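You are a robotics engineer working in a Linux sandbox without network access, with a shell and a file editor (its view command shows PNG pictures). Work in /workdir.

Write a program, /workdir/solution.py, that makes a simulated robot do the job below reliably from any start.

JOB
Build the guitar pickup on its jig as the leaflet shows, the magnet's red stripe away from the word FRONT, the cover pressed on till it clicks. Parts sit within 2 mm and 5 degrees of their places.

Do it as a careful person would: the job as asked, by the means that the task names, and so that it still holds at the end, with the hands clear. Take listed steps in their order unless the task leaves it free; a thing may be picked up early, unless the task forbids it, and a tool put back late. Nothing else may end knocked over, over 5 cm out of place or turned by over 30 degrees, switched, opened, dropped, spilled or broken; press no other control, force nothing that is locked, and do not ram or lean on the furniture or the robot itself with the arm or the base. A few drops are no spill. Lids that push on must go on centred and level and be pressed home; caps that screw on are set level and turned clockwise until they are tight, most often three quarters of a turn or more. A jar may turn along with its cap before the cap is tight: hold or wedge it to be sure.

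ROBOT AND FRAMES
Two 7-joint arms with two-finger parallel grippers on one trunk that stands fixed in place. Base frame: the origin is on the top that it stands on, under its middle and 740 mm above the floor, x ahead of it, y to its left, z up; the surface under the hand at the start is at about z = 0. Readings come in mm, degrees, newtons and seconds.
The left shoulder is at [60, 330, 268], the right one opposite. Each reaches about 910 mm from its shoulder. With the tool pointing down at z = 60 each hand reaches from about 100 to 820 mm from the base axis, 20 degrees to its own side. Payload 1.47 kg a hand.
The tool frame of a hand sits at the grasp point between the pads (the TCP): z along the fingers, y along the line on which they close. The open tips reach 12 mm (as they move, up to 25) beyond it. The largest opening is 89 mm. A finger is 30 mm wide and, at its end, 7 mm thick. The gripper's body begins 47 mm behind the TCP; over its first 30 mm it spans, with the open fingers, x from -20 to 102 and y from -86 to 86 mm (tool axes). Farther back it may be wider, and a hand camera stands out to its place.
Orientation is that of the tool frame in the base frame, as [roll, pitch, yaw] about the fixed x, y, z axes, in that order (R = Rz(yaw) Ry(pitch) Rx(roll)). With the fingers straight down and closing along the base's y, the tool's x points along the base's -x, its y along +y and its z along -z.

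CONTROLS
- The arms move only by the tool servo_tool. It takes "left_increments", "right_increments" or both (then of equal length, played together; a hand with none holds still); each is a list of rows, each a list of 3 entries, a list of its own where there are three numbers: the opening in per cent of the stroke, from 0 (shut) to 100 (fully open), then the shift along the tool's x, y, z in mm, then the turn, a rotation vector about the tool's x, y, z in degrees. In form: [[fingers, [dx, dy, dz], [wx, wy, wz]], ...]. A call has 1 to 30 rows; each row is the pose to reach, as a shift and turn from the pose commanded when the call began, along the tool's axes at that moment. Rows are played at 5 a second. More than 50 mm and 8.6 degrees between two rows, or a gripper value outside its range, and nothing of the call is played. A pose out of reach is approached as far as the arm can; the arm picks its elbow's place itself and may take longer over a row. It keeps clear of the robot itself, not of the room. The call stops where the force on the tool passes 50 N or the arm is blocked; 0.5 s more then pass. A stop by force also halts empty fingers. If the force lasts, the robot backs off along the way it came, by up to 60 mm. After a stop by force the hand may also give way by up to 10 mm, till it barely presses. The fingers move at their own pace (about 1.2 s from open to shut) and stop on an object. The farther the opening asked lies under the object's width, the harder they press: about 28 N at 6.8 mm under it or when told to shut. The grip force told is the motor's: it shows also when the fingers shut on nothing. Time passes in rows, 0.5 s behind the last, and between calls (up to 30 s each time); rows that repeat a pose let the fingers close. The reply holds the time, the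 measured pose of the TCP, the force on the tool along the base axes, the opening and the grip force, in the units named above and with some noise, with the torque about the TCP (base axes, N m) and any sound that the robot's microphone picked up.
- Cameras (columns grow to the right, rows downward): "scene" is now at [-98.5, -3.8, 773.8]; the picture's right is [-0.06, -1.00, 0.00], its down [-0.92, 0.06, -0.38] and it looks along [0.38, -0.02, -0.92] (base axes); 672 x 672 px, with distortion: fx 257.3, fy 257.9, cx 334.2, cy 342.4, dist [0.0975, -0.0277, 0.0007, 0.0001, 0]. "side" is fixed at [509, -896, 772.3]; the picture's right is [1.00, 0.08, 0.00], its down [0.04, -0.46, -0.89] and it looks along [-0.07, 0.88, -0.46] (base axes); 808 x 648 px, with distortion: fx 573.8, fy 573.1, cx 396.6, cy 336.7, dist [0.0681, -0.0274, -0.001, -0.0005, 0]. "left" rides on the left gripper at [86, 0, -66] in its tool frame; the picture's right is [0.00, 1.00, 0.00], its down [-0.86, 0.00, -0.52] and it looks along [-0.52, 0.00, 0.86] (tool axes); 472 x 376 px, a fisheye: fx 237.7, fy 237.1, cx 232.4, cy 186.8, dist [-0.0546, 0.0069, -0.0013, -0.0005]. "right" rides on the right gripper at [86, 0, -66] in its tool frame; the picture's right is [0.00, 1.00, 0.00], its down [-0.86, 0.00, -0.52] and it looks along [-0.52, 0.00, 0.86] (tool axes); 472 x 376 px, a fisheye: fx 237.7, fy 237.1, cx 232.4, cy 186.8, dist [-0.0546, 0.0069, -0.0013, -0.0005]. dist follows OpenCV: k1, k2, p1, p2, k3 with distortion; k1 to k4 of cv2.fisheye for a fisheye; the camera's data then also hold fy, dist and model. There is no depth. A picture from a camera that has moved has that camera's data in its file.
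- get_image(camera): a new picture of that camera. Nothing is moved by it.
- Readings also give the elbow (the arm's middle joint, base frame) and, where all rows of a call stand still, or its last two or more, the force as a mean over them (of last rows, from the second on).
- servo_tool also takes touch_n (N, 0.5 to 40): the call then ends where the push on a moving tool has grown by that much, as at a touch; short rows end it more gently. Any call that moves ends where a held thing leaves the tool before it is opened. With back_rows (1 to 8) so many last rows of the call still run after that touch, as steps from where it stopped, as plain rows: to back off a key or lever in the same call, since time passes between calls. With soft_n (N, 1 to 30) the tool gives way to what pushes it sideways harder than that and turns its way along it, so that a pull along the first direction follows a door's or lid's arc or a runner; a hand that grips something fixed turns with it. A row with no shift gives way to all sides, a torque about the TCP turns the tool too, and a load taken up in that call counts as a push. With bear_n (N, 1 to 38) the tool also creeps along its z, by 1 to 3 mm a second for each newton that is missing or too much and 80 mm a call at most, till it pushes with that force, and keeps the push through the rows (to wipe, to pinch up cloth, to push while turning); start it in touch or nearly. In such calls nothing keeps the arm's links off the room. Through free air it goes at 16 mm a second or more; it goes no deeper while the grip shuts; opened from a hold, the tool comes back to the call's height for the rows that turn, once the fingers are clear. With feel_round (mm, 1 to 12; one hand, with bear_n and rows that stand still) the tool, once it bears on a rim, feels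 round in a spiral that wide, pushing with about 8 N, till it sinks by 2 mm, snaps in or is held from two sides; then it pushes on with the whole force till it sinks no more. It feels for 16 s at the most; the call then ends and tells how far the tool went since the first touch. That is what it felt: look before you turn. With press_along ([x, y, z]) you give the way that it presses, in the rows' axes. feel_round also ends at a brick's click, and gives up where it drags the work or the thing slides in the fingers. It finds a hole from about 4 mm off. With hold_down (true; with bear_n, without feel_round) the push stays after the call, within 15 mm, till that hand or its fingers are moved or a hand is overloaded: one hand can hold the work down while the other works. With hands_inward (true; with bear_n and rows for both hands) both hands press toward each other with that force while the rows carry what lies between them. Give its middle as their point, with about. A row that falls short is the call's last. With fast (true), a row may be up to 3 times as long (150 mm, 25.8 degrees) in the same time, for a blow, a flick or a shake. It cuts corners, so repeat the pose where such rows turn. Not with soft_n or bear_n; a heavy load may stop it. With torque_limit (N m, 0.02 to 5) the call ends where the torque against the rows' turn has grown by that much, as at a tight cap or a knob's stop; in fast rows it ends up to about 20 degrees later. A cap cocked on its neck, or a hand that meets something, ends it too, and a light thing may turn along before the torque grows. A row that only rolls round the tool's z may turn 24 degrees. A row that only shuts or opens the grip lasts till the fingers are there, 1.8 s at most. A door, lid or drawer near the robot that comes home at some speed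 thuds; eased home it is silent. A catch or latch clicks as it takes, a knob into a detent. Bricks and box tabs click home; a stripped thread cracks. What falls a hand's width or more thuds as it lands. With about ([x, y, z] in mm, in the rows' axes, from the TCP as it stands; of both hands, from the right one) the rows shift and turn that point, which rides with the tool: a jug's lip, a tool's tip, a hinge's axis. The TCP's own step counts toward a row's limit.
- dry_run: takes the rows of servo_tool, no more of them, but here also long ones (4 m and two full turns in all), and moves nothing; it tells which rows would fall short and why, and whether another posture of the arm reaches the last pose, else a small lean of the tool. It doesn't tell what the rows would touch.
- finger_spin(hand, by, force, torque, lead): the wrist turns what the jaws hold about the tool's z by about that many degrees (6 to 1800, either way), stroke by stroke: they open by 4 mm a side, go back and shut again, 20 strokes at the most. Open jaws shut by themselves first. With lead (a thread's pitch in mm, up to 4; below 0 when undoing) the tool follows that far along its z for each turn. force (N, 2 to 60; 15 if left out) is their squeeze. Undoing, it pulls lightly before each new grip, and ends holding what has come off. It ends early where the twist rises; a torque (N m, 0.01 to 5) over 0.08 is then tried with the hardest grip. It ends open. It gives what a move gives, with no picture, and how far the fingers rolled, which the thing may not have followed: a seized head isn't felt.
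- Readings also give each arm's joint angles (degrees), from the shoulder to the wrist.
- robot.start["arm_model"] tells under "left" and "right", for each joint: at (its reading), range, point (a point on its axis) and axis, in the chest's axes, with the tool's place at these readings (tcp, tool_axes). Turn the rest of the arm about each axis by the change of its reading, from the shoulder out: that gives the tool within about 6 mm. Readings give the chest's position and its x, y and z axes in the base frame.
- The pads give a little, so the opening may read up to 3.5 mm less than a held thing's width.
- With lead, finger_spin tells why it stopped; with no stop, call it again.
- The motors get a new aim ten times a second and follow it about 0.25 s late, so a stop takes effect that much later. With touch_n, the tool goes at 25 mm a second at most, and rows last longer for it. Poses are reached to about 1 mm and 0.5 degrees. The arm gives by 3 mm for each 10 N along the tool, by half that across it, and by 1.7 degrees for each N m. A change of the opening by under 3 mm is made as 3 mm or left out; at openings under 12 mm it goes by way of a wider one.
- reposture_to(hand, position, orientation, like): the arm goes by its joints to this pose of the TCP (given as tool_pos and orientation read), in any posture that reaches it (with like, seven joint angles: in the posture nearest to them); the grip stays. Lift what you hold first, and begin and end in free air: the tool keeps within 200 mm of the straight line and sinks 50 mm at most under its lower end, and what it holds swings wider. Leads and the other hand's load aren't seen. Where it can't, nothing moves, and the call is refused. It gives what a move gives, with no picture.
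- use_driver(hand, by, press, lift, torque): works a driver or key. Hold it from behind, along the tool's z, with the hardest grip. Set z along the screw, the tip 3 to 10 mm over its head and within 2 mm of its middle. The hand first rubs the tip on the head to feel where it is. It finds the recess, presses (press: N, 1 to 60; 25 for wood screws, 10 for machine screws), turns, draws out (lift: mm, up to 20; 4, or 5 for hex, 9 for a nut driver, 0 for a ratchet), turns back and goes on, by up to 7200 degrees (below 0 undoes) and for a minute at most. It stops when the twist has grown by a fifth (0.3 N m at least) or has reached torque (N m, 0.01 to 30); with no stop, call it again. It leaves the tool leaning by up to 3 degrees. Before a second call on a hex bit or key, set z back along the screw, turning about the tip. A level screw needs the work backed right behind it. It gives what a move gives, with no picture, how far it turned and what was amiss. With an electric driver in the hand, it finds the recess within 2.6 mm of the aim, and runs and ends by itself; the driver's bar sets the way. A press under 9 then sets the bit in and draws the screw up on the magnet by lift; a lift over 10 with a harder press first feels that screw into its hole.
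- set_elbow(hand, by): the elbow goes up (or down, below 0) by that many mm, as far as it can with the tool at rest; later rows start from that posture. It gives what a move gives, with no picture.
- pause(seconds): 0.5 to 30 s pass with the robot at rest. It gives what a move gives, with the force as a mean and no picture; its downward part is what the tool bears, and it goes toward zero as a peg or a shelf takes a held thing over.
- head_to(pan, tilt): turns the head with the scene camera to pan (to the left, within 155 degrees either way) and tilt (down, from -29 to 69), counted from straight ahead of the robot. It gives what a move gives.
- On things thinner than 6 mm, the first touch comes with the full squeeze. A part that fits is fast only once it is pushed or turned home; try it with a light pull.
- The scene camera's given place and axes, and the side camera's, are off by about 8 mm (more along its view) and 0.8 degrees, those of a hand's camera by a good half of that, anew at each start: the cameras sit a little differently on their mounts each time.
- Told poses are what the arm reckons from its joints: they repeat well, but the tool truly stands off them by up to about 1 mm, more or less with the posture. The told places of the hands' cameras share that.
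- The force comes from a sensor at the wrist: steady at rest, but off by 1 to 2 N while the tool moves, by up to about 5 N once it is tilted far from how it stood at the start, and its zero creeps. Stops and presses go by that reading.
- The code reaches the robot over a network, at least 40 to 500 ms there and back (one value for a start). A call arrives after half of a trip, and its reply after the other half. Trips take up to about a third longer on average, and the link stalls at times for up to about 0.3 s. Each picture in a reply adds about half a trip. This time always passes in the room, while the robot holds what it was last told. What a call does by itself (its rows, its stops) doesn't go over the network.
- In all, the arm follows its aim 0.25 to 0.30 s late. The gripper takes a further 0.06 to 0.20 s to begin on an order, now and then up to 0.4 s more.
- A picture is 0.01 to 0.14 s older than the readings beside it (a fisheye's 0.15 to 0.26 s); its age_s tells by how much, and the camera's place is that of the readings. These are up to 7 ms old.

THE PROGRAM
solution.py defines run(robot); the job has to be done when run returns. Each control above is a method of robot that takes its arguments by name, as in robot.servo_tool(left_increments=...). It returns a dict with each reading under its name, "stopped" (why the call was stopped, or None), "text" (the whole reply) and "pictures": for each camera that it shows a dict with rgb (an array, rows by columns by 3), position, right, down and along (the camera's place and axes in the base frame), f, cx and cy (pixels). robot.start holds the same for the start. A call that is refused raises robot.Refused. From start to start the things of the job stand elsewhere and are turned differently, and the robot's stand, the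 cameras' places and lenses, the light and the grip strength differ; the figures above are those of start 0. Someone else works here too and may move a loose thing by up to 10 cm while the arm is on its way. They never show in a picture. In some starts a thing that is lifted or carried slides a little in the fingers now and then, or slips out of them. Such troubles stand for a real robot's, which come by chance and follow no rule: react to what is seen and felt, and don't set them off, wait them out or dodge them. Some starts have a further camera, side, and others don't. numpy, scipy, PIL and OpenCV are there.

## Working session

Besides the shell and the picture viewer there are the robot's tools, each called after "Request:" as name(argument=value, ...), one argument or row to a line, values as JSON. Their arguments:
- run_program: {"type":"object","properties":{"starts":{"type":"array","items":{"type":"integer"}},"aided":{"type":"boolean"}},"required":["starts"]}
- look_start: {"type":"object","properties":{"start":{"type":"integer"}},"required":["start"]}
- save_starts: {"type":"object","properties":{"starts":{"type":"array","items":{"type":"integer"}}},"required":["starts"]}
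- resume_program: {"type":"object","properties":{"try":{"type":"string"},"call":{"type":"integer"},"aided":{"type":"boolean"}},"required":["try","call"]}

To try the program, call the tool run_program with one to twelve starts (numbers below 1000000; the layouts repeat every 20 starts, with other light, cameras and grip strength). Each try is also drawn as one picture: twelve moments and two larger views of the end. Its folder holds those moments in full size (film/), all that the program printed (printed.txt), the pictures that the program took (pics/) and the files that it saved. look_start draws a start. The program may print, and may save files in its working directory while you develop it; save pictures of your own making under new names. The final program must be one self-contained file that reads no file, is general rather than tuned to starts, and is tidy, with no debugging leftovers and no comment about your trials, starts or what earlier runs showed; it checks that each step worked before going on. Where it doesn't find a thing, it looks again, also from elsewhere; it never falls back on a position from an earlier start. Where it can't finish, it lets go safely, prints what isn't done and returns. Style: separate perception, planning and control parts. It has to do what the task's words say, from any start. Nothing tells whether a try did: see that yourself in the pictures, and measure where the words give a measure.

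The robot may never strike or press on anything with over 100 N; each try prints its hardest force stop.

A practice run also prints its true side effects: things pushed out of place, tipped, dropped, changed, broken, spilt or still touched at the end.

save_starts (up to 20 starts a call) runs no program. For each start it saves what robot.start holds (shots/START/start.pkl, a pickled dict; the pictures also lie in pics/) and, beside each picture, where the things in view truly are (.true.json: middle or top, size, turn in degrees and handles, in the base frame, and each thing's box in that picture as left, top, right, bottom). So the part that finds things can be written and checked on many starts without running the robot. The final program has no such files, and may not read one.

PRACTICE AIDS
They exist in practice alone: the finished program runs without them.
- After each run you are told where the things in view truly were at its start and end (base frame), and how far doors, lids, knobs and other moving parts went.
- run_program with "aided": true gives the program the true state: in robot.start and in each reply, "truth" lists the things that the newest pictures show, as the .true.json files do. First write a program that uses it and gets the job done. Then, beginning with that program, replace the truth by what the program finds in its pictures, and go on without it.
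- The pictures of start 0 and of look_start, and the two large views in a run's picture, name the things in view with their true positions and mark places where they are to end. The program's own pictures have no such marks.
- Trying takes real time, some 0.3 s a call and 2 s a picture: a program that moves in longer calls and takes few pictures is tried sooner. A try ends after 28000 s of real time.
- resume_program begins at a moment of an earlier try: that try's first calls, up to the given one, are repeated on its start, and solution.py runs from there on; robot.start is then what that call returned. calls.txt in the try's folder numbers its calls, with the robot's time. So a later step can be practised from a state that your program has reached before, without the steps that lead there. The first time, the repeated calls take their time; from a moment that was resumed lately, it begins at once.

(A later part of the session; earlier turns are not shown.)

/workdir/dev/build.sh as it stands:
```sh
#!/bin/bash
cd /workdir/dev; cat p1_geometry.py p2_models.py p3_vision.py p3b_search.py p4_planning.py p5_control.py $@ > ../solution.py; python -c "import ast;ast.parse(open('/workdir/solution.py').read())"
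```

```bash
cd /workdir/dev && ./build.sh && cmp ../solution.py final_v5.py && awk 'length>120' ../solution.py | wc -l && sed -n 1,400p ../solution.py
```

```text
0
"""Builds a guitar pickup on its jig: baseplate, magnet, two bobbins and the cover.

The parts are found and measured by fitting their shapes to the edges in the pictures of the hand
cameras, which are calibrated on the jig. Lengths are in mm and angles in degrees; a pose is a 4 x 4 matrix.
"""
import itertools
import math
from dataclasses import dataclass, field, replace
from functools import cached_property

import cv2
import numpy as np
from numpy.linalg import inv, norm
from scipy.spatial.transform import Rotation


class Trouble(Exception):
    """A step did not go as planned."""


class Unseen(Trouble):
    """A part could not be found or measured."""

    def __init__(self, part):
        super().__init__(f"the {part.name} cannot be made out")
        self.part = part


# ======================================================================================== geometry

def frame(rotation, position):
    pose = np.eye(4)
    pose[:3, :3], pose[:3, 3] = rotation, position
    return pose


def twist(x=0.0, y=0.0, z=0.0, rx=0.0, ry=0.0, rz=0.0):
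    """The pose with this shift and this rotation vector."""
    return frame(cv2.Rodrigues(np.radians([float(rx), ry, rz]))[0], [x, y, z])


def untwist(pose):
    return np.r_[pose[:3, 3], Rotation.from_matrix(pose[:3, :3]).as_rotvec(degrees=True)]


def apply(pose, points):
    """The points carried by a pose, or by each of a stack of poses."""
    return points @ pose[..., :3, :3].swapaxes(-1, -2) + (pose[:3, 3] if pose.ndim == 2 else pose[:, None, :3, 3])


def wrap(angle):
    return (angle + 180.0) % 360.0 - 180.0


def heading(pose):
    return math.degrees(math.atan2(pose[1, 0], pose[0, 0]))


def roll(pose):
    return math.degrees(math.atan2(pose[2, 1], pose[2, 2]))


def tilt(pose):
    """The angle between a pose's z axis and straight up."""
    return math.degrees(math.acos(np.clip(pose[2, 2], -1, 1)))


def angle_between(a, b):
    return math.degrees(math.atan2(norm(np.cross(a, b)), a @ b))


def gap(a, b):
    """Distance and angle between two poses."""
    change = untwist(inv(a) @ b)
    return norm(change[:3]), norm(change[3:])


def pointing_down(x, y, z, yaw):
    """The tool pose with the fingers straight down and the camera standing out towards yaw."""
    return twist(x, y, z, rz=yaw) @ twist(rx=180)


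def corners(boxes):
    """The corner points of boxes that are each given by their lowest and highest corner."""
    return np.array([point for box in np.reshape(boxes, (-1, 2, 3)) for point in itertools.product(*box.T)])


def level_grid(x, y, z):
    return np.stack(np.broadcast_arrays(x[:, None], y, float(z)), -1)


def rectangle(length, width, x=0.0, y=0.0):
    return np.array([[-1, -1], [1, -1], [1, 1], [-1, 1]]) * [length / 2, width / 2] + [x, y]


def rounded(length, width, radius, steps, x=0.0, y=0.0):
    centres = rectangle(length - 2 * radius, width - 2 * radius, x, y)
    angles = np.radians(180 + 90 * np.arange(4)[:, None] + np.linspace(0, 90, steps + 1))
    outline = (centres[:, None] + radius * np.stack([np.cos(angles), np.sin(angles)], -1)).reshape(-1, 2)
    return outline[norm(outline - np.roll(outline, 1, 0), axis=1) > 1e-6]


def circle(radius, x, y):
    return rounded(2 * radius, 2 * radius, radius, 2, x, y)


class Shape:
    """A rigid thing made of upright convex prisms, with sample points along its edges and on its colours."""

    UP = np.array([0.0, 0.0, 1.0])

    def __init__(self, spacing=1.2):
        self.spacing = spacing
        self.solids, self.boxes, self.patches = [], np.zeros((0, 2, 3)), {}
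        self.points, self.tangents = np.zeros((0, 3)), np.zeros((0, 3))
        self.faces, self.crease = np.zeros((0, 2, 3)), np.zeros(0, bool)

    @property
    def bounds(self):
        return np.array([self.boxes[:, 0].min(0), self.boxes[:, 1].max(0)])

    @property
    def middle(self):
        return self.bounds.mean(0)

    @cached_property
    def surface(self):
        return np.vstack([self.points[::3], *(patch[:, 0] for patch in self.patches.values())])

    def paint(self, colour, xs, ys, zs, face):
        """Notes the colour at a grid of points on a face."""
        patch = np.array([[point, face] for point in itertools.product(xs, ys, zs)], float)
        self.patches[colour] = np.vstack([self.patches.get(colour, patch[:0]), patch])

    def edge(self, start, end, faces, crease):
        """Adds an edge between two faces; unless it is a crease it only shows as an outline."""
        length = norm(end - start)
        count = max(1, round(length / self.spacing))
        along = (np.arange(count)[:, None] + 0.5) / count
        self.points = np.vstack([self.points, start + along * (end - start)])
        self.tangents = np.vstack([self.tangents, np.tile((end - start) / length, (count, 1))])
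        self.faces = np.vstack([self.faces, np.tile(faces, (count, 1, 1))])
        self.crease = np.r_[self.crease, [crease] * count]

    @staticmethod
    def outward(outline):
        step = np.roll(outline, -1, 0) - outline
        return np.c_[step[:, 1], -step[:, 0], np.zeros(len(step))] / norm(step, axis=1)[:, None]

    def rim(self, outline, z, face, crease=False, sides=None):
        sides = self.outward(outline) if sides is None else np.broadcast_to(sides, (len(outline), 3))
        for start, end, side in zip(outline, np.roll(outline, -1, 0), sides):
            self.edge(np.r_[start, z], np.r_[end, z], [face, side], crease)

    def mark(self, outline, z, face=UP):
        self.rim(outline, z, face, True, face)

    def solid(self, outline, low, high):
        sides = self.outward(outline)
        self.solids.append((np.vstack([sides, self.UP, -self.UP]), np.r_[(sides[:, :2] * outline).sum(1), high, -low]))
        self.boxes = np.vstack([self.boxes, [[[*outline.min(0), low], [*outline.max(0), high]]]])

    def prism(self, outline, low, high, crease=False):
        self.solid(outline, low, high)
        self.rim(outline, high, self.UP, crease)
        self.rim(outline, low, -self.UP, crease)
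        if high - low > 3:
            self.uprights(outline, low, high)

    def uprights(self, outline, low, high):
        sides = self.outward(outline)
        for corner, before, after in zip(outline, np.roll(sides, 1, 0), sides):
            self.edge(np.r_[corner, low + 0.7], np.r_[corner, high - 0.7], [before, after], False)

    def holds(self, point, margin):
        """Whether a point, given in the shape's own frame, lies within a margin of it."""
        return any((normals @ point < offsets + margin).all() for normals, offsets in self.solids)

    def hides(self, points, eye):
        """Which of the points this shape hides from the eye; all in the shape's own frame."""
        hidden = np.zeros(len(points), bool)
        for normals, offsets in self.solids:
            rate = (eye - points) @ normals.T
            cross = (offsets - 0.08 - points @ normals.T) / np.where(rate == 0, 1e-9, rate)
            hidden |= np.where(rate < 0, cross, 0).max(1) < np.where(rate >= 0, cross, 1).min(1)
        return hidden

    def showing(self, eye):
        """Which edge points show from the eye."""
        facing = ((eye - self.points)[:, None] * self.faces).sum(2) > 0
        shown = np.where(self.crease, facing.any(1), facing[:, 0] != facing[:, 1])
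        shown[shown] = ~self.hides(self.points[shown], eye)
        return shown


# ======================================================================================== the things
# Each frame has x along the thing, z up and its origin under the middle. The jig's FRONT is at its -y.

BOARD_TOP = 9.0
MAGNET_REST = twist(-140, 45, BOARD_TOP + 8)
JIG_BODY, JIG_PAD = 18.0, 26.0
PLATE_TOP, SPACER_TOP, PIN_TOP = 9.3, 14.2, 21.4
PIN_X, PIN_Y = 19.2, 7.9
BOBBIN_TOP = 10.6
LEAFLET_SLOPE = 33.0
FULL_OPENING = 88.9
CAMERA = np.array([86.0, 0.0, -66.0])
SIGNS = (-1, 1)
UP = Shape.UP
ALONG = (-20, -10, 0, 10, 20)

# Mean and spread of log green, log red/green and log green/blue, with the grey board as the unit.
COLOURS = {
    "wood": ((0.10, 0.22, 0.31), (0.42, 0.05, 0.13)),
    "red": ((-0.95, 1.40, 0.25), (0.45, 0.35, 0.35)),
    "black": ((-1.70, 0.00, 0.00), (0.70, 0.20, 0.30)),
    "ferrite": ((-1.25, -0.01, -0.09), (0.55, 0.10, 0.12)),
    "copper": ((-1.30, 0.85, 1.20), (0.80, 0.25, 0.60)),
    "cream": ((0.38, 0.11, 0.21), (0.40, 0.05, 0.09)),
    "gold": ((-0.40, 0.27, 1.75), (0.60, 0.12, 0.50)),
}


def board_shape():
    shape = Shape(6.0)
    shape.solid(rectangle(420, 220), 0, BOARD_TOP)
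    shape.solid(rectangle(36, 8, *MAGNET_REST[:2, 3]), BOARD_TOP, MAGNET_REST[2, 3])
    shape.mark(rectangle(420, 220), BOARD_TOP)
    return shape


def jig_shape():
    shape = Shape(2.5)
    shape.prism(rectangle(129.4, 79.2), 0.25, JIG_BODY - 1.1, crease=True)
    shape.solid(rectangle(48, 26.2), JIG_BODY - 1.1, JIG_PAD - 0.6)
    shape.rim(rectangle(48, 26.2), JIG_PAD - 0.6, UP, crease=True)
    shape.boxes[:, 1, 2] = JIG_BODY, JIG_PAD
    return shape


def leaflet_shape(width):
    shape = Shape()
    shape.solid(rectangle(width + 30, 40, 0, 14), -20, 320)
    return shape


def baseplate_shape():
    shape = Shape()
    shape.prism(rounded(59.9, 31.9, 2.5, 2), 8, PLATE_TOP)
    for end in SIGNS:
        shape.prism(rectangle(13, 12, 35.95 * end), 0, 1.2)
        shape.solid(rectangle(1.2, 12, 29.4 * end), 0, PLATE_TOP)
        shape.solid(rectangle(1.6, 10, 26.6 * end), PLATE_TOP, PLATE_TOP + 3)
        for side in SIGNS:
            shape.prism(rectangle(13.05, 8.8, 20.5 * end, 10.2 * side), PLATE_TOP, SPACER_TOP, crease=True)
            shape.prism(circle(1.1, PIN_X * end, PIN_Y * side), SPACER_TOP, PIN_TOP - 1.4)
            shape.paint("wood", (16 * end, 24 * end), (8 * side, 12 * side), [SPACER_TOP], UP)
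            shape.paint("wood", (17 * end, 24 * end), [14.6 * side], [SPACER_TOP - 2.2], (0, side, 0))
    return shape


def magnet_shape():
    shape = Shape()
    shape.prism(rectangle(49.7, 10.3), 0.1, 4.6)
    shape.edge(np.array([-23.7, 0.5, 4.6]), np.array([23.7, 0.5, 4.6]), [UP, UP], True)
    shape.paint("red", ALONG, [2.8], [4.6], UP)
    shape.paint("ferrite", ALONG, [-2.6], [4.6], UP)
    shape.paint("ferrite", ALONG, (-2.6, 2.6), [0.1], -UP)
    for side in SIGNS:
        shape.paint("ferrite", ALONG, [5.15 * side], [2.2], (0, side, 0))
    return shape


def bobbin_shape(colour):
    shape = Shape()
    flange, coil = rounded(58, 15.1, 7.55, 6), rounded(56.2, 13.3, 6.65, 6)
    shape.prism(flange, 0, 1.3)
    shape.prism(coil, 1.3, BOBBIN_TOP - 1)
    shape.prism(flange, BOBBIN_TOP - 1, BOBBIN_TOP)
    for pole in range(6):
        shape.mark(circle(2.4, 9.6 * (pole - 2.5), 0), BOBBIN_TOP + 0.4)
    shape.paint(colour, ALONG, (-4.8, 4.8), [BOBBIN_TOP], UP)
    shape.paint(colour, ALONG, (-4.8, 4.8), [0], -UP)
    for side in SIGNS:
        shape.paint("copper", ALONG, [6.65 * side], [5.4], (0, side, 0))
    return shape


def cover_shape():
    shape = Shape(1.5)
    outside, inside, window = rounded(63.6, 35.6, 3.3, 3), rounded(61.1, 32.9, 2, 2), rounded(55.2, 26.3, 3, 3)
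    shape.rim(outside, 18.3, UP)
    shape.rim(outside, 0.2, -UP)
    shape.uprights(outside, 0, 18.5)
    shape.rim(window, 18.75, UP, True, -Shape.outward(window))
    shape.rim(inside, 0, -UP, False, -Shape.outward(inside))
    for side in SIGNS:
        shape.solid(rectangle(59, 1.2, 0, 17.1 * side), 0.3, 18.3)
        shape.solid(rectangle(1, 31, 31.2 * side, 0), 0.3, 18.3)
        shape.solid(rectangle(59, 4.4, 0, 15.4 * side), 17.6, 18.3)
        shape.solid(rectangle(4, 31, 29.6 * side, 0), 17.6, 18.3)
        shape.paint("gold", ALONG, [15.4 * side], [18.7], UP)
        shape.paint("gold", ALONG, [17.8 * side], (5, 13), (0, side, 0))
        shape.paint("gold", [31.8 * side], (-8, 8), (5, 13), (side, 0, 0))
    return shape


def tip_reach(opening):
    """How far the finger tips lie beyond the TCP; they swing on an arc as they close."""
    return math.sqrt(52.0 ** 2 - (opening / 2 - 10) ** 2) - 26.5


def hand_boxes(opening):
    """The hand as boxes (low corner, high corner) in the tool frame."""
    tip, pad = tip_reach(opening), opening / 2
    boxes = [((-26, -58, -80), (26, 58, -47)), ((-39, -58, -125), (39, 58, -80)), ((-45, -45, -290), (45, 45, -125)),
             ((-63, -20, -122), (-39, 20, -78)), ((66, -17, -100), (103, 17, -55)), ((39, -7, -125), (70, 7, -85))]
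    finger = [((-15, pad, tip - 44), (15, pad + 7, tip)), ((-9, pad + 7, tip - 44), (9, pad + 15, tip - 10)),
              ((-15, pad, -47), (15, pad + 26, tip - 40)), ((-9, pad, -85), (9, max(62, pad + 42), -42))]
    for (x0, y0, z0), (x1, y1, z1) in finger:
        boxes += [((x0, y0, z0), (x1, y1, z1)), ((x0, -y1, z0), (x1, -y0, z1))]
    return np.array(boxes, float)


def hand_shape(opening, margin=1.0):
    """What of the hand can hide things from its own camera."""
    shape = Shape()
    for low, high in hand_boxes(opening):
        if high[0] < 40:
            shape.solid(rectangle(*(high - low + 2 * margin)[:2], *(high + low)[:2] / 2), low[2], high[2] + margin)
    return shape


@dataclass
class Grip:
    """A way to pinch a part, at a height and a place along it; sense turns the closing line from the part's y."""
    sense: np.ndarray
    width: float
    height: float
    depths: tuple
    shifts: tuple = (0, -6, 6, -12, 12)
    place: float = 0.0

    def tool(self, flip, depth, shift, lean=0.0):
        """The tool in the part's frame, with the tips depth past the pinch and shifted along the pads."""
        pinch = twist(self.place, 0, self.height) @ self.sense @ twist(ry=lean)
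        return pinch @ pointing_down(shift, 0, tip_reach(self.width) - depth, flip)

    def at(self, *places):
        return [replace(self, place=place) for place in places]


@dataclass(eq=False)
class Part:
    """A part with its seat on the baseplate (that of the baseplate is on the jig).

    It meets its guides entry above the seat, and has passed their tips when it is less than slack above it.
    It sits right if it is seen within the tolerance (shift and turn) of its seat.
    """
    name: str
    shape: Shape
    seat: np.ndarray
    entry: float
    slack: float
    fitting_grips: list
    other_grips: list
    turns: tuple = (0, 180)
    tolerance: tuple = (1.9, 1.9, 2.4, 9, 2.5, 3.5)


BOARD, JIG = board_shape(), jig_shape()
ACROSS, ENDWISE, FACEWISE = twist(), twist(rz=90), twist(rx=90)
BOBBIN_GRIPS = [Grip(ACROSS, 15.1, 5.3, (3.5, 2)), Grip(ENDWISE, 58, 5.3, (3, 0), (0, -10, 10, -13, 13)),
                *Grip(ACROSS, 15.1, 5.3, (3.5, 2)).at(-9, 9, -18, 18),
                *Grip(FACEWISE, 11.4, 5.7, (3.5, 0, -2.5)).at(0, -9, 9, -18, 18)]
BASEPLATE = Part("baseplate", baseplate_shape(), twist(z=JIG_BODY), 9, 2.5,
                 [Grip(ACROSS, 31.9, 8.6, (4.6, 3))],
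                 [Grip(ENDWISE, 60, 8.6, (4.6, 3)), *Grip(ACROSS, 31.9, 8.6, (4.6, 3)).at(-18, 18),
                  *Grip(ACROSS, 30.5, 12.5, (2.5, 1)).at(-22, 22), Grip(ENDWISE, 84.9, 0.6, (4, 2))])
MAGNET = Part("magnet", magnet_shape(), twist(z=PLATE_TOP), 12.5, 4.65,
              [Grip(ACROSS, 10.3, 2.4, (1.2,), (0,))],
              [Grip(ACROSS, 10.3, 2.4, (3, 1.2, 0.4)), Grip(ENDWISE, 49.7, 2.4, (3, 1.2), (0, -6, 6, -12, 12, -14, 14)),
               *Grip(ACROSS, 10.3, 2.4, (3, 1.2, 0.4)).at(-9, 9, -16, 16, -22, 22),
               *Grip(FACEWISE, 4.8, 2.4, (3, 0, -2)).at(0, -9, 9, -18, 18)],
              (0,), (1.8, 1.5, 1.3, 9, 2.1, 3))
BLACK = Part("black bobbin", bobbin_shape("black"), twist(0, -PIN_Y, SPACER_TOP), 7.5, 3.5,
             [Grip(ENDWISE, 58, 5.3, (3, 1, -1), (0, -4, 4, -7, 7))], BOBBIN_GRIPS)
CREAM = Part("cream bobbin", bobbin_shape("cream"), twist(0, PIN_Y, SPACER_TOP), 11, 3.5,
             [Grip(ENDWISE, 58, 5.3, (3, 1, -1), (5, -5, 8, -8))], BOBBIN_GRIPS)
COVER = Part("cover", cover_shape(), twist(z=7.9), 17.5, 3.5,
             [Grip(ACROSS, 35.6, 12, (5, 2), (0, -6, 6)), Grip(ENDWISE, 63.6, 12, (5, 2), (0,))],
             [*Grip(ACROSS, 35.6, 12, (5, 0)).at(0, -18, 18), Grip(ENDWISE, 63.6, 12, (5, 0)),
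              *Grip(FACEWISE, 18.7, 9.3, (0, -8)).at(0, -18, 18)])
PARTS = (BASEPLATE, MAGNET, BLACK, CREAM, COVER)
TWINS = {BLACK: CREAM, CREAM: BLACK}

MAST = np.array([[(-100, -25, 0), (52, 25, 55)], [(-100, -43, 0), (44, 43, 55)], [(-100, -51, 0), (25, 51, 55)],
                 [(-100, -28, 55), (78, 28, 100)], [(-100, -22, 100), (30, 22, 700)]], float)
TABLE = np.array([[(-500, -900, -100), (900, 900, 0)]], float)
```

```bash
cd /workdir/dev && sed -n 400,850p ../solution.py
```

```text
# ======================================================================================== perception

@dataclass
class Eye:
    """What the calibration finds for a hand: its camera's pose on the tool, the arm's offset and the look of grey."""
    mount: np.ndarray
    shift: np.ndarray = field(default_factory=twist)
    grey: np.ndarray = field(default_factory=lambda: np.full(3, 130.0))


def camera_pose(picture):
    axes = np.column_stack([picture["right"], picture["down"], picture["along"]])
    return frame(Rotation.from_matrix(axes).as_matrix(), picture["position"])


class View:
    """One picture of a hand's fisheye camera, with the told pose of the tool and its opening at that time."""

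    def __init__(self, picture, eye, told, opening):
        self.image = picture["rgb"].astype(np.float32)
        self.focal = np.array([picture["f"], picture.get("fy", picture["f"])])
        self.centre = np.array([picture["cx"], picture["cy"]])
        self.lens = [*picture["dist"][3::-1], 1.0]
        self.eye, self.told, self.hand = eye, told, hand_shape(opening)

    @property
    def tool(self):
        return self.eye.shift @ self.told

    @property
    def camera(self):
        return self.tool @ self.eye.mount

    def balance(self, grey):
        """Takes this colour as the camera's grey from now on."""
        self.eye.grey = grey
        vars(self).pop("tones", None)

    @property
    def shades(self):
        return np.sqrt(self.image / self.eye.grey).astype(np.float32)

    @cached_property
    def tones(self):
        logs = np.log(self.image / self.eye.grey + 0.04).astype(np.float32)
        return np.dstack([logs[..., 1], logs[..., 0] - logs[..., 1], logs[..., 1] - logs[..., 2]])

    @cached_property
    def tints(self):
        """For each colour, how like it each pixel is."""
        return {name: np.exp(-0.5 * (((self.tones - mean) / spread) ** 2).sum(2)).astype(np.float32)
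                for name, (mean, spread) in COLOURS.items()}

    @cached_property
    def ridges(self):
        """Edge strength times the cosine and sine of twice the edge's direction, at three blurs."""
        soft = cv2.GaussianBlur(260 * self.shades, None, 0.6)
        dx, dy = cv2.Sobel(soft, -1, 1, 0, scale=1 / 8), cv2.Sobel(soft, -1, 0, 1, scale=1 / 8)
        doubled = np.dstack([(dx * dx - dy * dy).sum(2), 2 * (dx * dy).sum(2)])
        doubled /= norm(doubled, axis=2, keepdims=True) + 200
        zoom = 1.6 if self.camera[2, 3] < 185 else 1.0
        return [cv2.GaussianBlur(doubled, None, blur) for blur in (0.7, 1.2 * zoom, 2 * zoom)]

    def pixels(self, points):
        """Pixels of points given in the camera's frame."""
        radius = np.hypot(points[..., 0], points[..., 1]) + 1e-9
        ray = np.minimum(np.arctan2(radius, points[..., 2]), 1.5)
        bent = ray * np.polyval(self.lens, ray * ray)
        return points[..., :2] * (bent / radius)[..., None] * self.focal + self.centre

    def project(self, points):
        return self.pixels(apply(inv(self.camera), points))

    def facing(self, pose):
        """The cosine of the angle under which the camera looks at a pose's top."""
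        eye = apply(inv(pose), self.camera[:3, 3])
        return eye[2] / norm(eye)

    def sample(self, pixels, image=None):
        pixels = np.atleast_3d(pixels.T).T.astype(np.float32)
        return cv2.remap(self.image if image is None else image, pixels[..., 0], pixels[..., 1], cv2.INTER_CUBIC)

    def sees(self, points, others=()):
        """Which points lie in the picture, hidden neither by the hand nor by the other (shape, pose) pairs."""
        pixels = self.project(points)
        seen = (pixels > 4).all(1) & (pixels < np.array(self.image.shape[1::-1]) - 5).all(1)
        seen &= norm(pixels - self.centre, axis=1) < 0.97 * self.focal[0]
        for shape, pose in [*others, (self.hand, self.tool)]:
            seen[seen] = ~shape.hides(apply(inv(pose), points[seen]), apply(inv(pose), self.camera[:3, 3]))
        return seen

    def ground(self, image, grid, others=()):
        """An image of this view laid out on a grid of points, and where it shows."""
        seen = self.sees(grid.reshape(-1, 3), others).reshape(grid.shape[:2])
        return self.sample(self.project(grid), image), seen

    def outline(self, shape, pose, others=()):
        """The shape's edge points that show: their indices, pixels and normals in the picture."""
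        index = np.flatnonzero(shape.showing(apply(inv(pose), self.camera[:3, 3])))
        index = index[self.sees(apply(pose, shape.points[index]), others)]
        pixels = self.project(apply(pose, shape.points[index]))
        along = self.project(apply(pose, shape.points[index] + 0.1 * shape.tangents[index])) - pixels
        return index, pixels, along[:, ::-1] * [-1, 1] / (norm(along, axis=1)[:, None] + 1e-9)

    def edges(self, shape, pose, reach, others=()):
        """Looks up to reach pixels across each showing edge point for the picture's edge."""
        index, pixels, normals = self.outline(shape, pose, others)
        if not len(index):
            return Edges(index, pixels, normals, np.zeros(0), np.zeros(0))
        steps = np.arange(-reach - 1, reach + 1.01, 0.5)
        across = pixels[:, None] + steps[:, None] * normals[:, None]
        along = (normals[:, ::-1] * [1, -1])[:, None]
        profile = sum(self.sample(across + side * along) for side in (-1, 0, 1)) / 3
        slope = norm(profile[:, 2:] - profile[:, :-2], axis=2)
        before, here, after, steps = slope[:, :-2], slope[:, 1:-1], slope[:, 2:], steps[2:-2]
        merit = np.where((here >= before) & (here > after) & (here > 6), np.sqrt(here), 0)
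        merit = merit * np.exp(-(steps / reach) ** 2)
        best = np.arange(len(index)), merit.argmax(1)
        bend = np.minimum(before[best] - 2 * here[best] + after[best], -1e-6)
        offset = steps[best[1]] + np.clip(0.25 * (before[best] - after[best]) / bend, -0.25, 0.25)
        weight = np.where(merit[best] > 0, np.minimum(here[best] / 25, 1), 0)
        return Edges(index, pixels + offset[:, None] * normals, normals, offset, weight)


@dataclass
class Edges:
    """Edges found in a picture for the points of a shape."""
    index: np.ndarray
    pixels: np.ndarray
    normals: np.ndarray
    offset: np.ndarray
    weight: np.ndarray

    def misfit(self, view, shape, in_camera):
        return ((view.pixels(apply(in_camera, shape.points[self.index])) - self.pixels) * self.normals).sum(1)


def solve(misfit, weight, guess, spread, reach):
    """Robust least squares for parameters that are expected within spread of zero."""
    prior = np.asarray(spread, float) ** -2
    for _ in range(3):
        error = misfit(guess)
        slope = np.stack([(misfit(guess + 0.01 * unit) - error) / 0.01 for unit in np.eye(len(guess))], 1)
        trusted = slope * (weight / (1 + (error / max(reach / 4, 0.45)) ** 2))[:, None]
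        guess = guess - np.linalg.solve(trusted.T @ slope + np.diag(prior), trusted.T @ error + prior * guess)
    return guess


def refine(shape, pose, views, spread, reaches=(4, 3, 2, 2, 1.5), others=(), axes=None):
    """The pose near the given one at which the shape's edges best match those in the views.

    The spread tells how far it may shift and turn along its own axes, or along those of another pose.
    """
    pivot = pose if axes is None else frame(axes[:3, :3], apply(pose, shape.middle))
    local, change = inv(pivot) @ pose, np.zeros(6)
    for reach in reaches:
        found = [view.edges(shape, pivot @ twist(*change) @ local, reach, others) for view in views]
        in_cameras = [inv(view.camera) @ pivot for view in views]

        def misfit(trial):
            moved = twist(*trial) @ local
            return np.concatenate([e.misfit(v, shape, c @ moved) for e, v, c in zip(found, views, in_cameras)])

        change = solve(misfit, np.concatenate([e.weight for e in found]), change, spread, reach)
    return pivot @ twist(*change) @ local


def agreement(shape, pose, view, others=()):
    """The share of the shape's showing edge points that lie on an edge of the picture."""
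    found = view.edges(shape, pose, 2.5, others)
    return float(((abs(found.offset) < 0.9) & (found.weight > 0)).sum() / max(len(found.index), 30))


def fit_mount(shape, pose, views, start):
    """The camera's mount and the shape's told pose, both near the given ones, that fit the views; and how well."""
    spread = [20, 20, 0.01, 0.3, 0.3, 5] + [8, 8, 12, 1, 1, 1]
    eye, change = views[0].eye, np.zeros(12)
    eye.mount = start
    for reach in (20, 17, 14, 12, 9, 7, 5, 4, 3, 2, 2, 1.5):
        found = [view.edges(shape, pose @ twist(*change[:6]), reach) for view in views]

        def misfit(trial):
            moved, mount = pose @ twist(*trial[:6]), start @ twist(*trial[6:])
            return np.concatenate([e.misfit(v, shape, inv(v.told @ mount) @ moved) for e, v in zip(found, views)])

        change = solve(misfit, np.concatenate([e.weight for e in found]), change, spread, reach)
        eye.mount = start @ twist(*change[6:])
    pose = pose @ twist(*change[:6])
    return np.mean([agreement(shape, pose, view) for view in views]), eye.mount, pose


LEVEL = (3, 3, 0.01, 0.01, 0.01, 3)


def first(entry):
    return entry[0]


def blue_blocks(view):
    """The rough poses of the blue patches in a view that have about the jig's size."""
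    x, y = np.arange(60.0, 520, 2), np.arange(-330.0, 330, 2)
    tones, seen = view.ground(view.tones, level_grid(x, y, BOARD_TOP + JIG_BODY / 2))
    blue = (seen & (tones[..., 1] < -0.35) & (tones[..., 2] < -0.15)).astype(np.uint8)
    for contour in cv2.findContours(blue, cv2.RETR_EXTERNAL, cv2.CHAIN_APPROX_NONE)[0]:
        (column, row), (across, along), angle = cv2.minAreaRect(contour)
        if 50 < max(across, along) < 90 and 30 < min(across, along) < 65:
            yield twist(x[0] + 2 * row, y[0] + 2 * column, BOARD_TOP, rz=90 * (across > along) - angle)


def fit_jig(pose, views, others=(), reaches=(8, 6, 4, 3, 2, 2)):
    """How well the jig's edges fit the views at the best pose near the given one, and that pose."""
    pose = refine(JIG, pose, views, [10, 10, 0.01, 0.01, 0.01, 8], reaches, others)
    return np.mean([agreement(JIG, pose, view, others) for view in views]), pose


def find_jig(views):
    """The jig is the blue block whose edges fit best; its FRONT is the long side with the white letters."""
    fits = [(*fit_jig(pose, [view]), view) for view in views for pose in blue_blocks(view)]
    edges, pose, view = max(fits, key=first, default=(0, None, None))
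    return max(pose, pose @ twist(rz=180), key=lambda turned: lettering(view, turned)) if edges > 0.45 else None


def calibrate(jig, views):
    """Finds how the camera sits on its mount, and the told pose of the jig at a known height; or None.

    A first guess comes from the way in which the blue block seems to go round as the tool turns.
    """
    eye = views[0].eye
    sightings = [(view.told[:2, :2], (pose - jig)[:2, 3]) for view in views for pose in blue_blocks(view)]
    sightings = [(turn, off) for turn, off in sightings if norm(off) < 60]
    starts = [(jig, eye.mount)]
    if len(sightings) > 2:
        slopes = np.vstack([np.c_[np.eye(2), -turn] for turn, _ in sightings])
        shifts = np.linalg.lstsq(slopes, np.concatenate([off for _, off in sightings]), rcond=None)[0]
        starts.append((twist(*shifts[:2]) @ jig, twist(*shifts[2:]) @ eye.mount))
    edges, eye.mount, told = max((fit_mount(JIG, pose, views, mount) for pose, mount in starts), key=first)
    return told if edges > 0.72 else None


def lettering(view, jig):
    band = np.array([(x, y, JIG_BODY - 1) for x in range(-30, 31, 2) for y in range(-35, -20, 2)])
    return view.sample(view.project(apply(jig, band)))[..., 0].mean()


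def board_grey(view, jig):
    """The colour that the grey board around the jig has in this camera."""
    x, y = jig[0, 3] + np.arange(-80, 80, 4.0), jig[1, 3] + np.arange(-170, 170, 4.0)
    image, seen = view.ground(view.image, level_grid(x, y, BOARD_TOP), [(JIG, jig)])
    return np.median(image[seen], 0)


def find_board(views, jig):
    start = twist(*jig[:2, 3], jig[2, 3] - BOARD_TOP, rz=heading(jig))
    return refine(BOARD, start, views, [30, 30, 0.01, 0.01, 0.01, 5], (12, 8, 5, 3, 2), [(JIG, jig)])


def find_leaflet(views, board):
    """The leaflet's shape and pose, from the line where paper follows wood; or None."""
    x, y = np.arange(board[0, 3] + 118, 640, 3), np.arange(-450.0, 450, 3)
    foot = []
    for view in views:
        tones, seen = view.ground(view.tones, level_grid(x, y, 0))
        paper = (seen & (tones[..., 1] < 0.17) & (tones[..., 0] > -0.8)).astype(np.uint8)
        paper = cv2.morphologyEx(paper, cv2.MORPH_OPEN, np.ones((3, 15), np.uint8))
        foot += [(x[row], y[column]) for column, row in enumerate(paper.argmax(0)) if row > 1 and seen[row - 2, column]]
    if len(foot) < 40:
        return None
    foot = np.array(foot)
    lines = [(slope, offset) for slope in np.arange(-0.5, 0.5, 0.01) for offset in np.arange(x[0] - 80, x[-1], 2)]
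    on_line = max((abs(foot[:, 0] - slope * foot[:, 1] - offset) < 3 for slope, offset in lines), key=np.sum)
    slope, offset = np.polyfit(foot[on_line, 1], foot[on_line, 0], 1)
    right, left = np.percentile(foot[on_line, 1], [0.5, 99.5])
    middle = (right + left) / 2
    pose = twist(slope * middle + offset, middle, rz=-90 - math.degrees(math.atan(slope)))
    return leaflet_shape(left - right), pose @ twist(rx=-LEAFLET_SLOPE)


def likeness(view, shape, pose, poses, blur, others):
    """How well edges and colours of the picture fit each of the poses, which all lie near the given one."""
    in_camera = inv(view.camera) @ poses
    showing = view.outline(shape, pose, others)[0]
    if len(showing) < 12:
        return np.zeros(len(poses))
    index = showing[::len(showing) // 130 + 1]
    pixels = view.pixels(apply(in_camera, shape.points[index]))
    x, y = np.moveaxis(view.pixels(apply(in_camera, shape.points[index] + 0.1 * shape.tangents[index])) - pixels, 2, 0)
    ridge = view.sample(pixels, view.ridges[blur])
    fit = ((y * y - x * x) * ridge[..., 0] - 2 * x * y * ridge[..., 1]) / (x * x + y * y + 1e-9)
    edges = (fit.mean(1) - (0.17, 0.12, 0.08)[blur]) * 2.5 * len(showing) / len(shape.points)
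    return edges + 0.5 * colouring(view, shape, pose, poses, others)


def colouring(view, shape, pose, poses, others=()):
    """How well the shape's colours show where each of the poses would put them."""
    eye, found = apply(inv(pose), view.camera[:3, 3]), [np.zeros((len(poses), 1))]
    for colour, patch in shape.patches.items():
        points, faces = patch[:, 0], patch[:, 1]
        shown = ((eye - points) * faces).sum(1) > 0.3 * norm(eye - points, axis=1)
        shown &= ~shape.hides(points, eye) & view.sees(apply(pose, points), others)
        if shown.any():
            found.append(view.sample(view.project(apply(poses, points[shown])), view.tints[colour]))
    return np.hstack(found).mean(1)


def floor_under(points, supports):
    """The height, under each point, of the table and the (shape, pose) pairs that lie on it."""
    floor = np.zeros(points.shape[:-1])
    for support, pose in supports:
        local = apply(inv(pose), points)
        for low, high in support.boxes:
            over = ((local[..., :2] > low[:2] + 1.2) & (local[..., :2] < high[:2] - 1.2)).all(-1)
            floor = np.maximum(floor, over * (pose[2, 3] + high[2]))
    return floor


def hover(shape, poses, supports):
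    """How high the shape floats over its supports in each pose."""
    points = apply(poses, shape.surface)
    return (points[..., 2] - floor_under(points, supports)).min(1)


def ends_show(shape, pose, views, others):
    """The share of the edge points at the shape's worse end that lie on edges in the views."""
    found = [view.edges(shape, pose, 2.5, others) for view in views]
    along = np.concatenate([shape.points[edges.index, 0] for edges in found]) / shape.bounds[1, 0]
    hits = np.concatenate([(abs(edges.offset) < 1.2) * edges.weight for edges in found])
    return min((hits[end * along > 0.95].sum() + 2) / ((end * along > 0.95).sum() + 4) for end in SIGNS)


def flips(shape, pose):
    """The four poses in which a shape fills the same box."""
    centre = twist(*shape.middle)
    return [pose @ centre @ twist(rx=face) @ twist(rz=yaw) @ inv(centre) for face in (0, 180) for yaw in (0, 180)]


class Search:
    """Looks in some views for the pose of a shape that rests on the supports, among other things that may hide it."""

    COARSE = ((1, 2), (1, 2), (0.7, 2))
    FINE = ((0.5, 1), (0.35, 1), (0.25, 1), (0.15, 1))

    def __init__(self, shape, views, supports, others):
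        self.shape, self.views, self.supports, self.others = shape, views, supports, others
        self.centre, self.random = twist(*shape.middle), np.random.default_rng(0)

    def best(self, pose, poses, blur):
        """The best of some poses near the given one, with its merit; low and resting poses are the likelier ones."""
        height = hover(self.shape, poses, self.supports)
        poses[:, 2, 3] -= np.minimum(height + 0.5, 0)
        merit = np.mean([likeness(view, self.shape, pose, poses, blur, self.others) for view in self.views], 0)
        merit -= 0.002 * (poses @ self.centre)[:, 2, 3] + 0.02 * np.clip(height - 1.5, 0, 4)
        return merit.max(), poses[merit.argmax()]

    def polish(self, pose, spread):
        pose = refine(self.shape, pose, self.views, spread, (2, 2, 1.5), self.others)
        return self.best(pose, pose[None].copy(), 0)

    def climb(self, pose, stages=COARSE + FINE):
        for size, blur in stages:
            steps = self.random.normal(size=(160, 6)) * size * [2, 2, 3, 10, 4, 5]
            steps *= self.random.random(steps.shape) < 0.6
            steps[0] = 0
            turns = np.tile(np.eye(4), (len(steps), 1, 1))
            turns[:, :3, :3] = Rotation.from_rotvec(steps[:, 3:], degrees=True).as_matrix()
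            poses = pose @ self.centre @ turns @ inv(self.centre)
            poses[:, :3, 3] += steps[:, :3]
            pose = self.best(pose, poses, blur)[1]
        return self.polish(pose, [2, 2, 2, 5, 5, 5])

    def around(self, point, radius):
        """The best pose, on any of the long faces, with its middle near the point; and its merit."""
        steps = np.linspace(-radius, radius, 11)
        shifts, starts = np.array([twist(x, y) for x in steps for y in steps]), []
        for face in (0, 90, 180, 270):
            tried = []
            for yaw in range(0, 180, 12):
                poses = shifts @ twist(*point[:2], rz=yaw) @ twist(rx=face) @ inv(self.centre)
                poses[:, 2, 3] -= hover(self.shape, poses, self.supports)
                tried.append(self.best(poses[len(poses) // 2].copy(), poses, 2))
            starts += [pose for _, pose in sorted(tried, key=first, reverse=True)[:1 if face else 3]]
        best = max(map(self.climb, starts), key=first)[1]
        return max(map(self.climb, flips(self.shape, best)), key=first)

    def flat(self, pose):
        """The pose laid level on its nearest face, and down on its support if that is near; and whether it is."""
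        level = twist(*(pose @ self.centre)[:3, 3], rz=heading(pose))
        flat = level @ twist(rx=90 * round(roll(pose) / 90)) @ inv(self.centre)
        height = hover(self.shape, flat[None], self.supports)[0]
        down = abs(height) < 2.5
        return twist(z=-height * down) @ flat, down

    def settle(self, pose):
        """The best of the poses that differ from this one by a little roll; a level one is preferred."""
        starts = [pose @ self.centre @ twist(rx=turn) @ inv(self.centre) for turn in (-16, 0, 16)]
        merit, pose = max((self.climb(start, self.FINE) for start in (*starts, self.flat(pose)[0])), key=first)
        flat, down = self.flat(pose)
        flat_merit, flat = self.polish(flat, [2, 2, 0.01 if down else 2, 0.01, 0.01, 3])
        level = gap(pose, flat)[1] < 10 and flat_merit > merit - (0.16 if down else 0.08)
        return (flat_merit, flat) if level else (merit, pose)


def poles_up(pose, views):
    """A bobbin's pose, turned over if it is the other flange that has the poles."""
    turned, vote = pose @ twist(z=BOBBIN_TOP, rx=180), 0.0
    poles = np.array([(x, 0, BOBBIN_TOP) for x in (-14.4, -4.8, 4.8, 14.4)])
    ring = np.c_[circle(1, 0, 0), np.zeros(8)]
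    for view, (sign, guess) in itertools.product(views, ((1, pose), (-1, turned))):
        if view.facing(guess) > 0.3 and view.sees(apply(guess, poles)).all():
            rings = [apply(guess, poles)[:, None] + radius * ring @ guess[:3, :3].T for radius in (1.2, 4.4)]
            on, beside = (view.sample(view.project(points), view.shades) for points in rings)
            contrast = np.median(np.sqrt(((on - np.median(beside, 1, keepdims=True)) ** 2).mean((1, 2))))
            vote += sign * view.facing(guess) * (min(contrast, 0.15) - 0.075)
    return pose if vote >= 0 else turned


def stripe_contrast(pose, views):
    """How much redder the top of a magnet at this pose shows on the stripe's half than on the other."""
    stripe, contrasts = MAGNET.shape.patches["red"][:, 0], []
    for view in views:
        if view.facing(pose) > 0.3:
            red, plain = (view.sample(view.project(apply(pose, stripe * [1, side, 1])), view.tones) for side in (1, -1))
            contrasts.append((red - plain)[..., 1].mean())
    return np.mean(contrasts) if contrasts else 0.0


def stripe_shows(pose, views):
    return stripe_contrast(pose, views) > 0.5


def stripe_up(pose, views):
    """A magnet's pose, turned so that it has its stripe where the views show one, or else where they cannot."""
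    poses = flips(MAGNET.shape, pose)
    striped = max(poses, key=lambda flip: stripe_contrast(flip, views))
    hidden = min(poses, key=lambda flip: max(view.facing(flip) for view in views))
    return striped if stripe_contrast(striped, views) > 0.17 else hidden


def evidence(shape, views, grid, others):
    """How much something in the shape's colours stands out at each point of a grid."""
    total, cover = 0.0, 0.7
    for view in views:
        image, seen = view.ground(view.image, grid, others)
        backdrop = cv2.medianBlur(np.clip(image, 0, 255).astype(np.uint8), 25).astype(float)
        odd = np.clip(norm(image - backdrop, axis=2) / (0.15 * norm(backdrop, axis=2) + 8) - 1, 0, 1)
        tints = np.dstack([view.sample(view.project(grid), view.tints[colour]) for colour in shape.patches])
        total, cover = total + np.maximum(tints, 0) * (odd * seen)[..., None], cover + seen
    return (np.atleast_3d(cv2.GaussianBlur(total / cover[..., None], None, 6)) + 0.002).prod(2)


class Scene:
```

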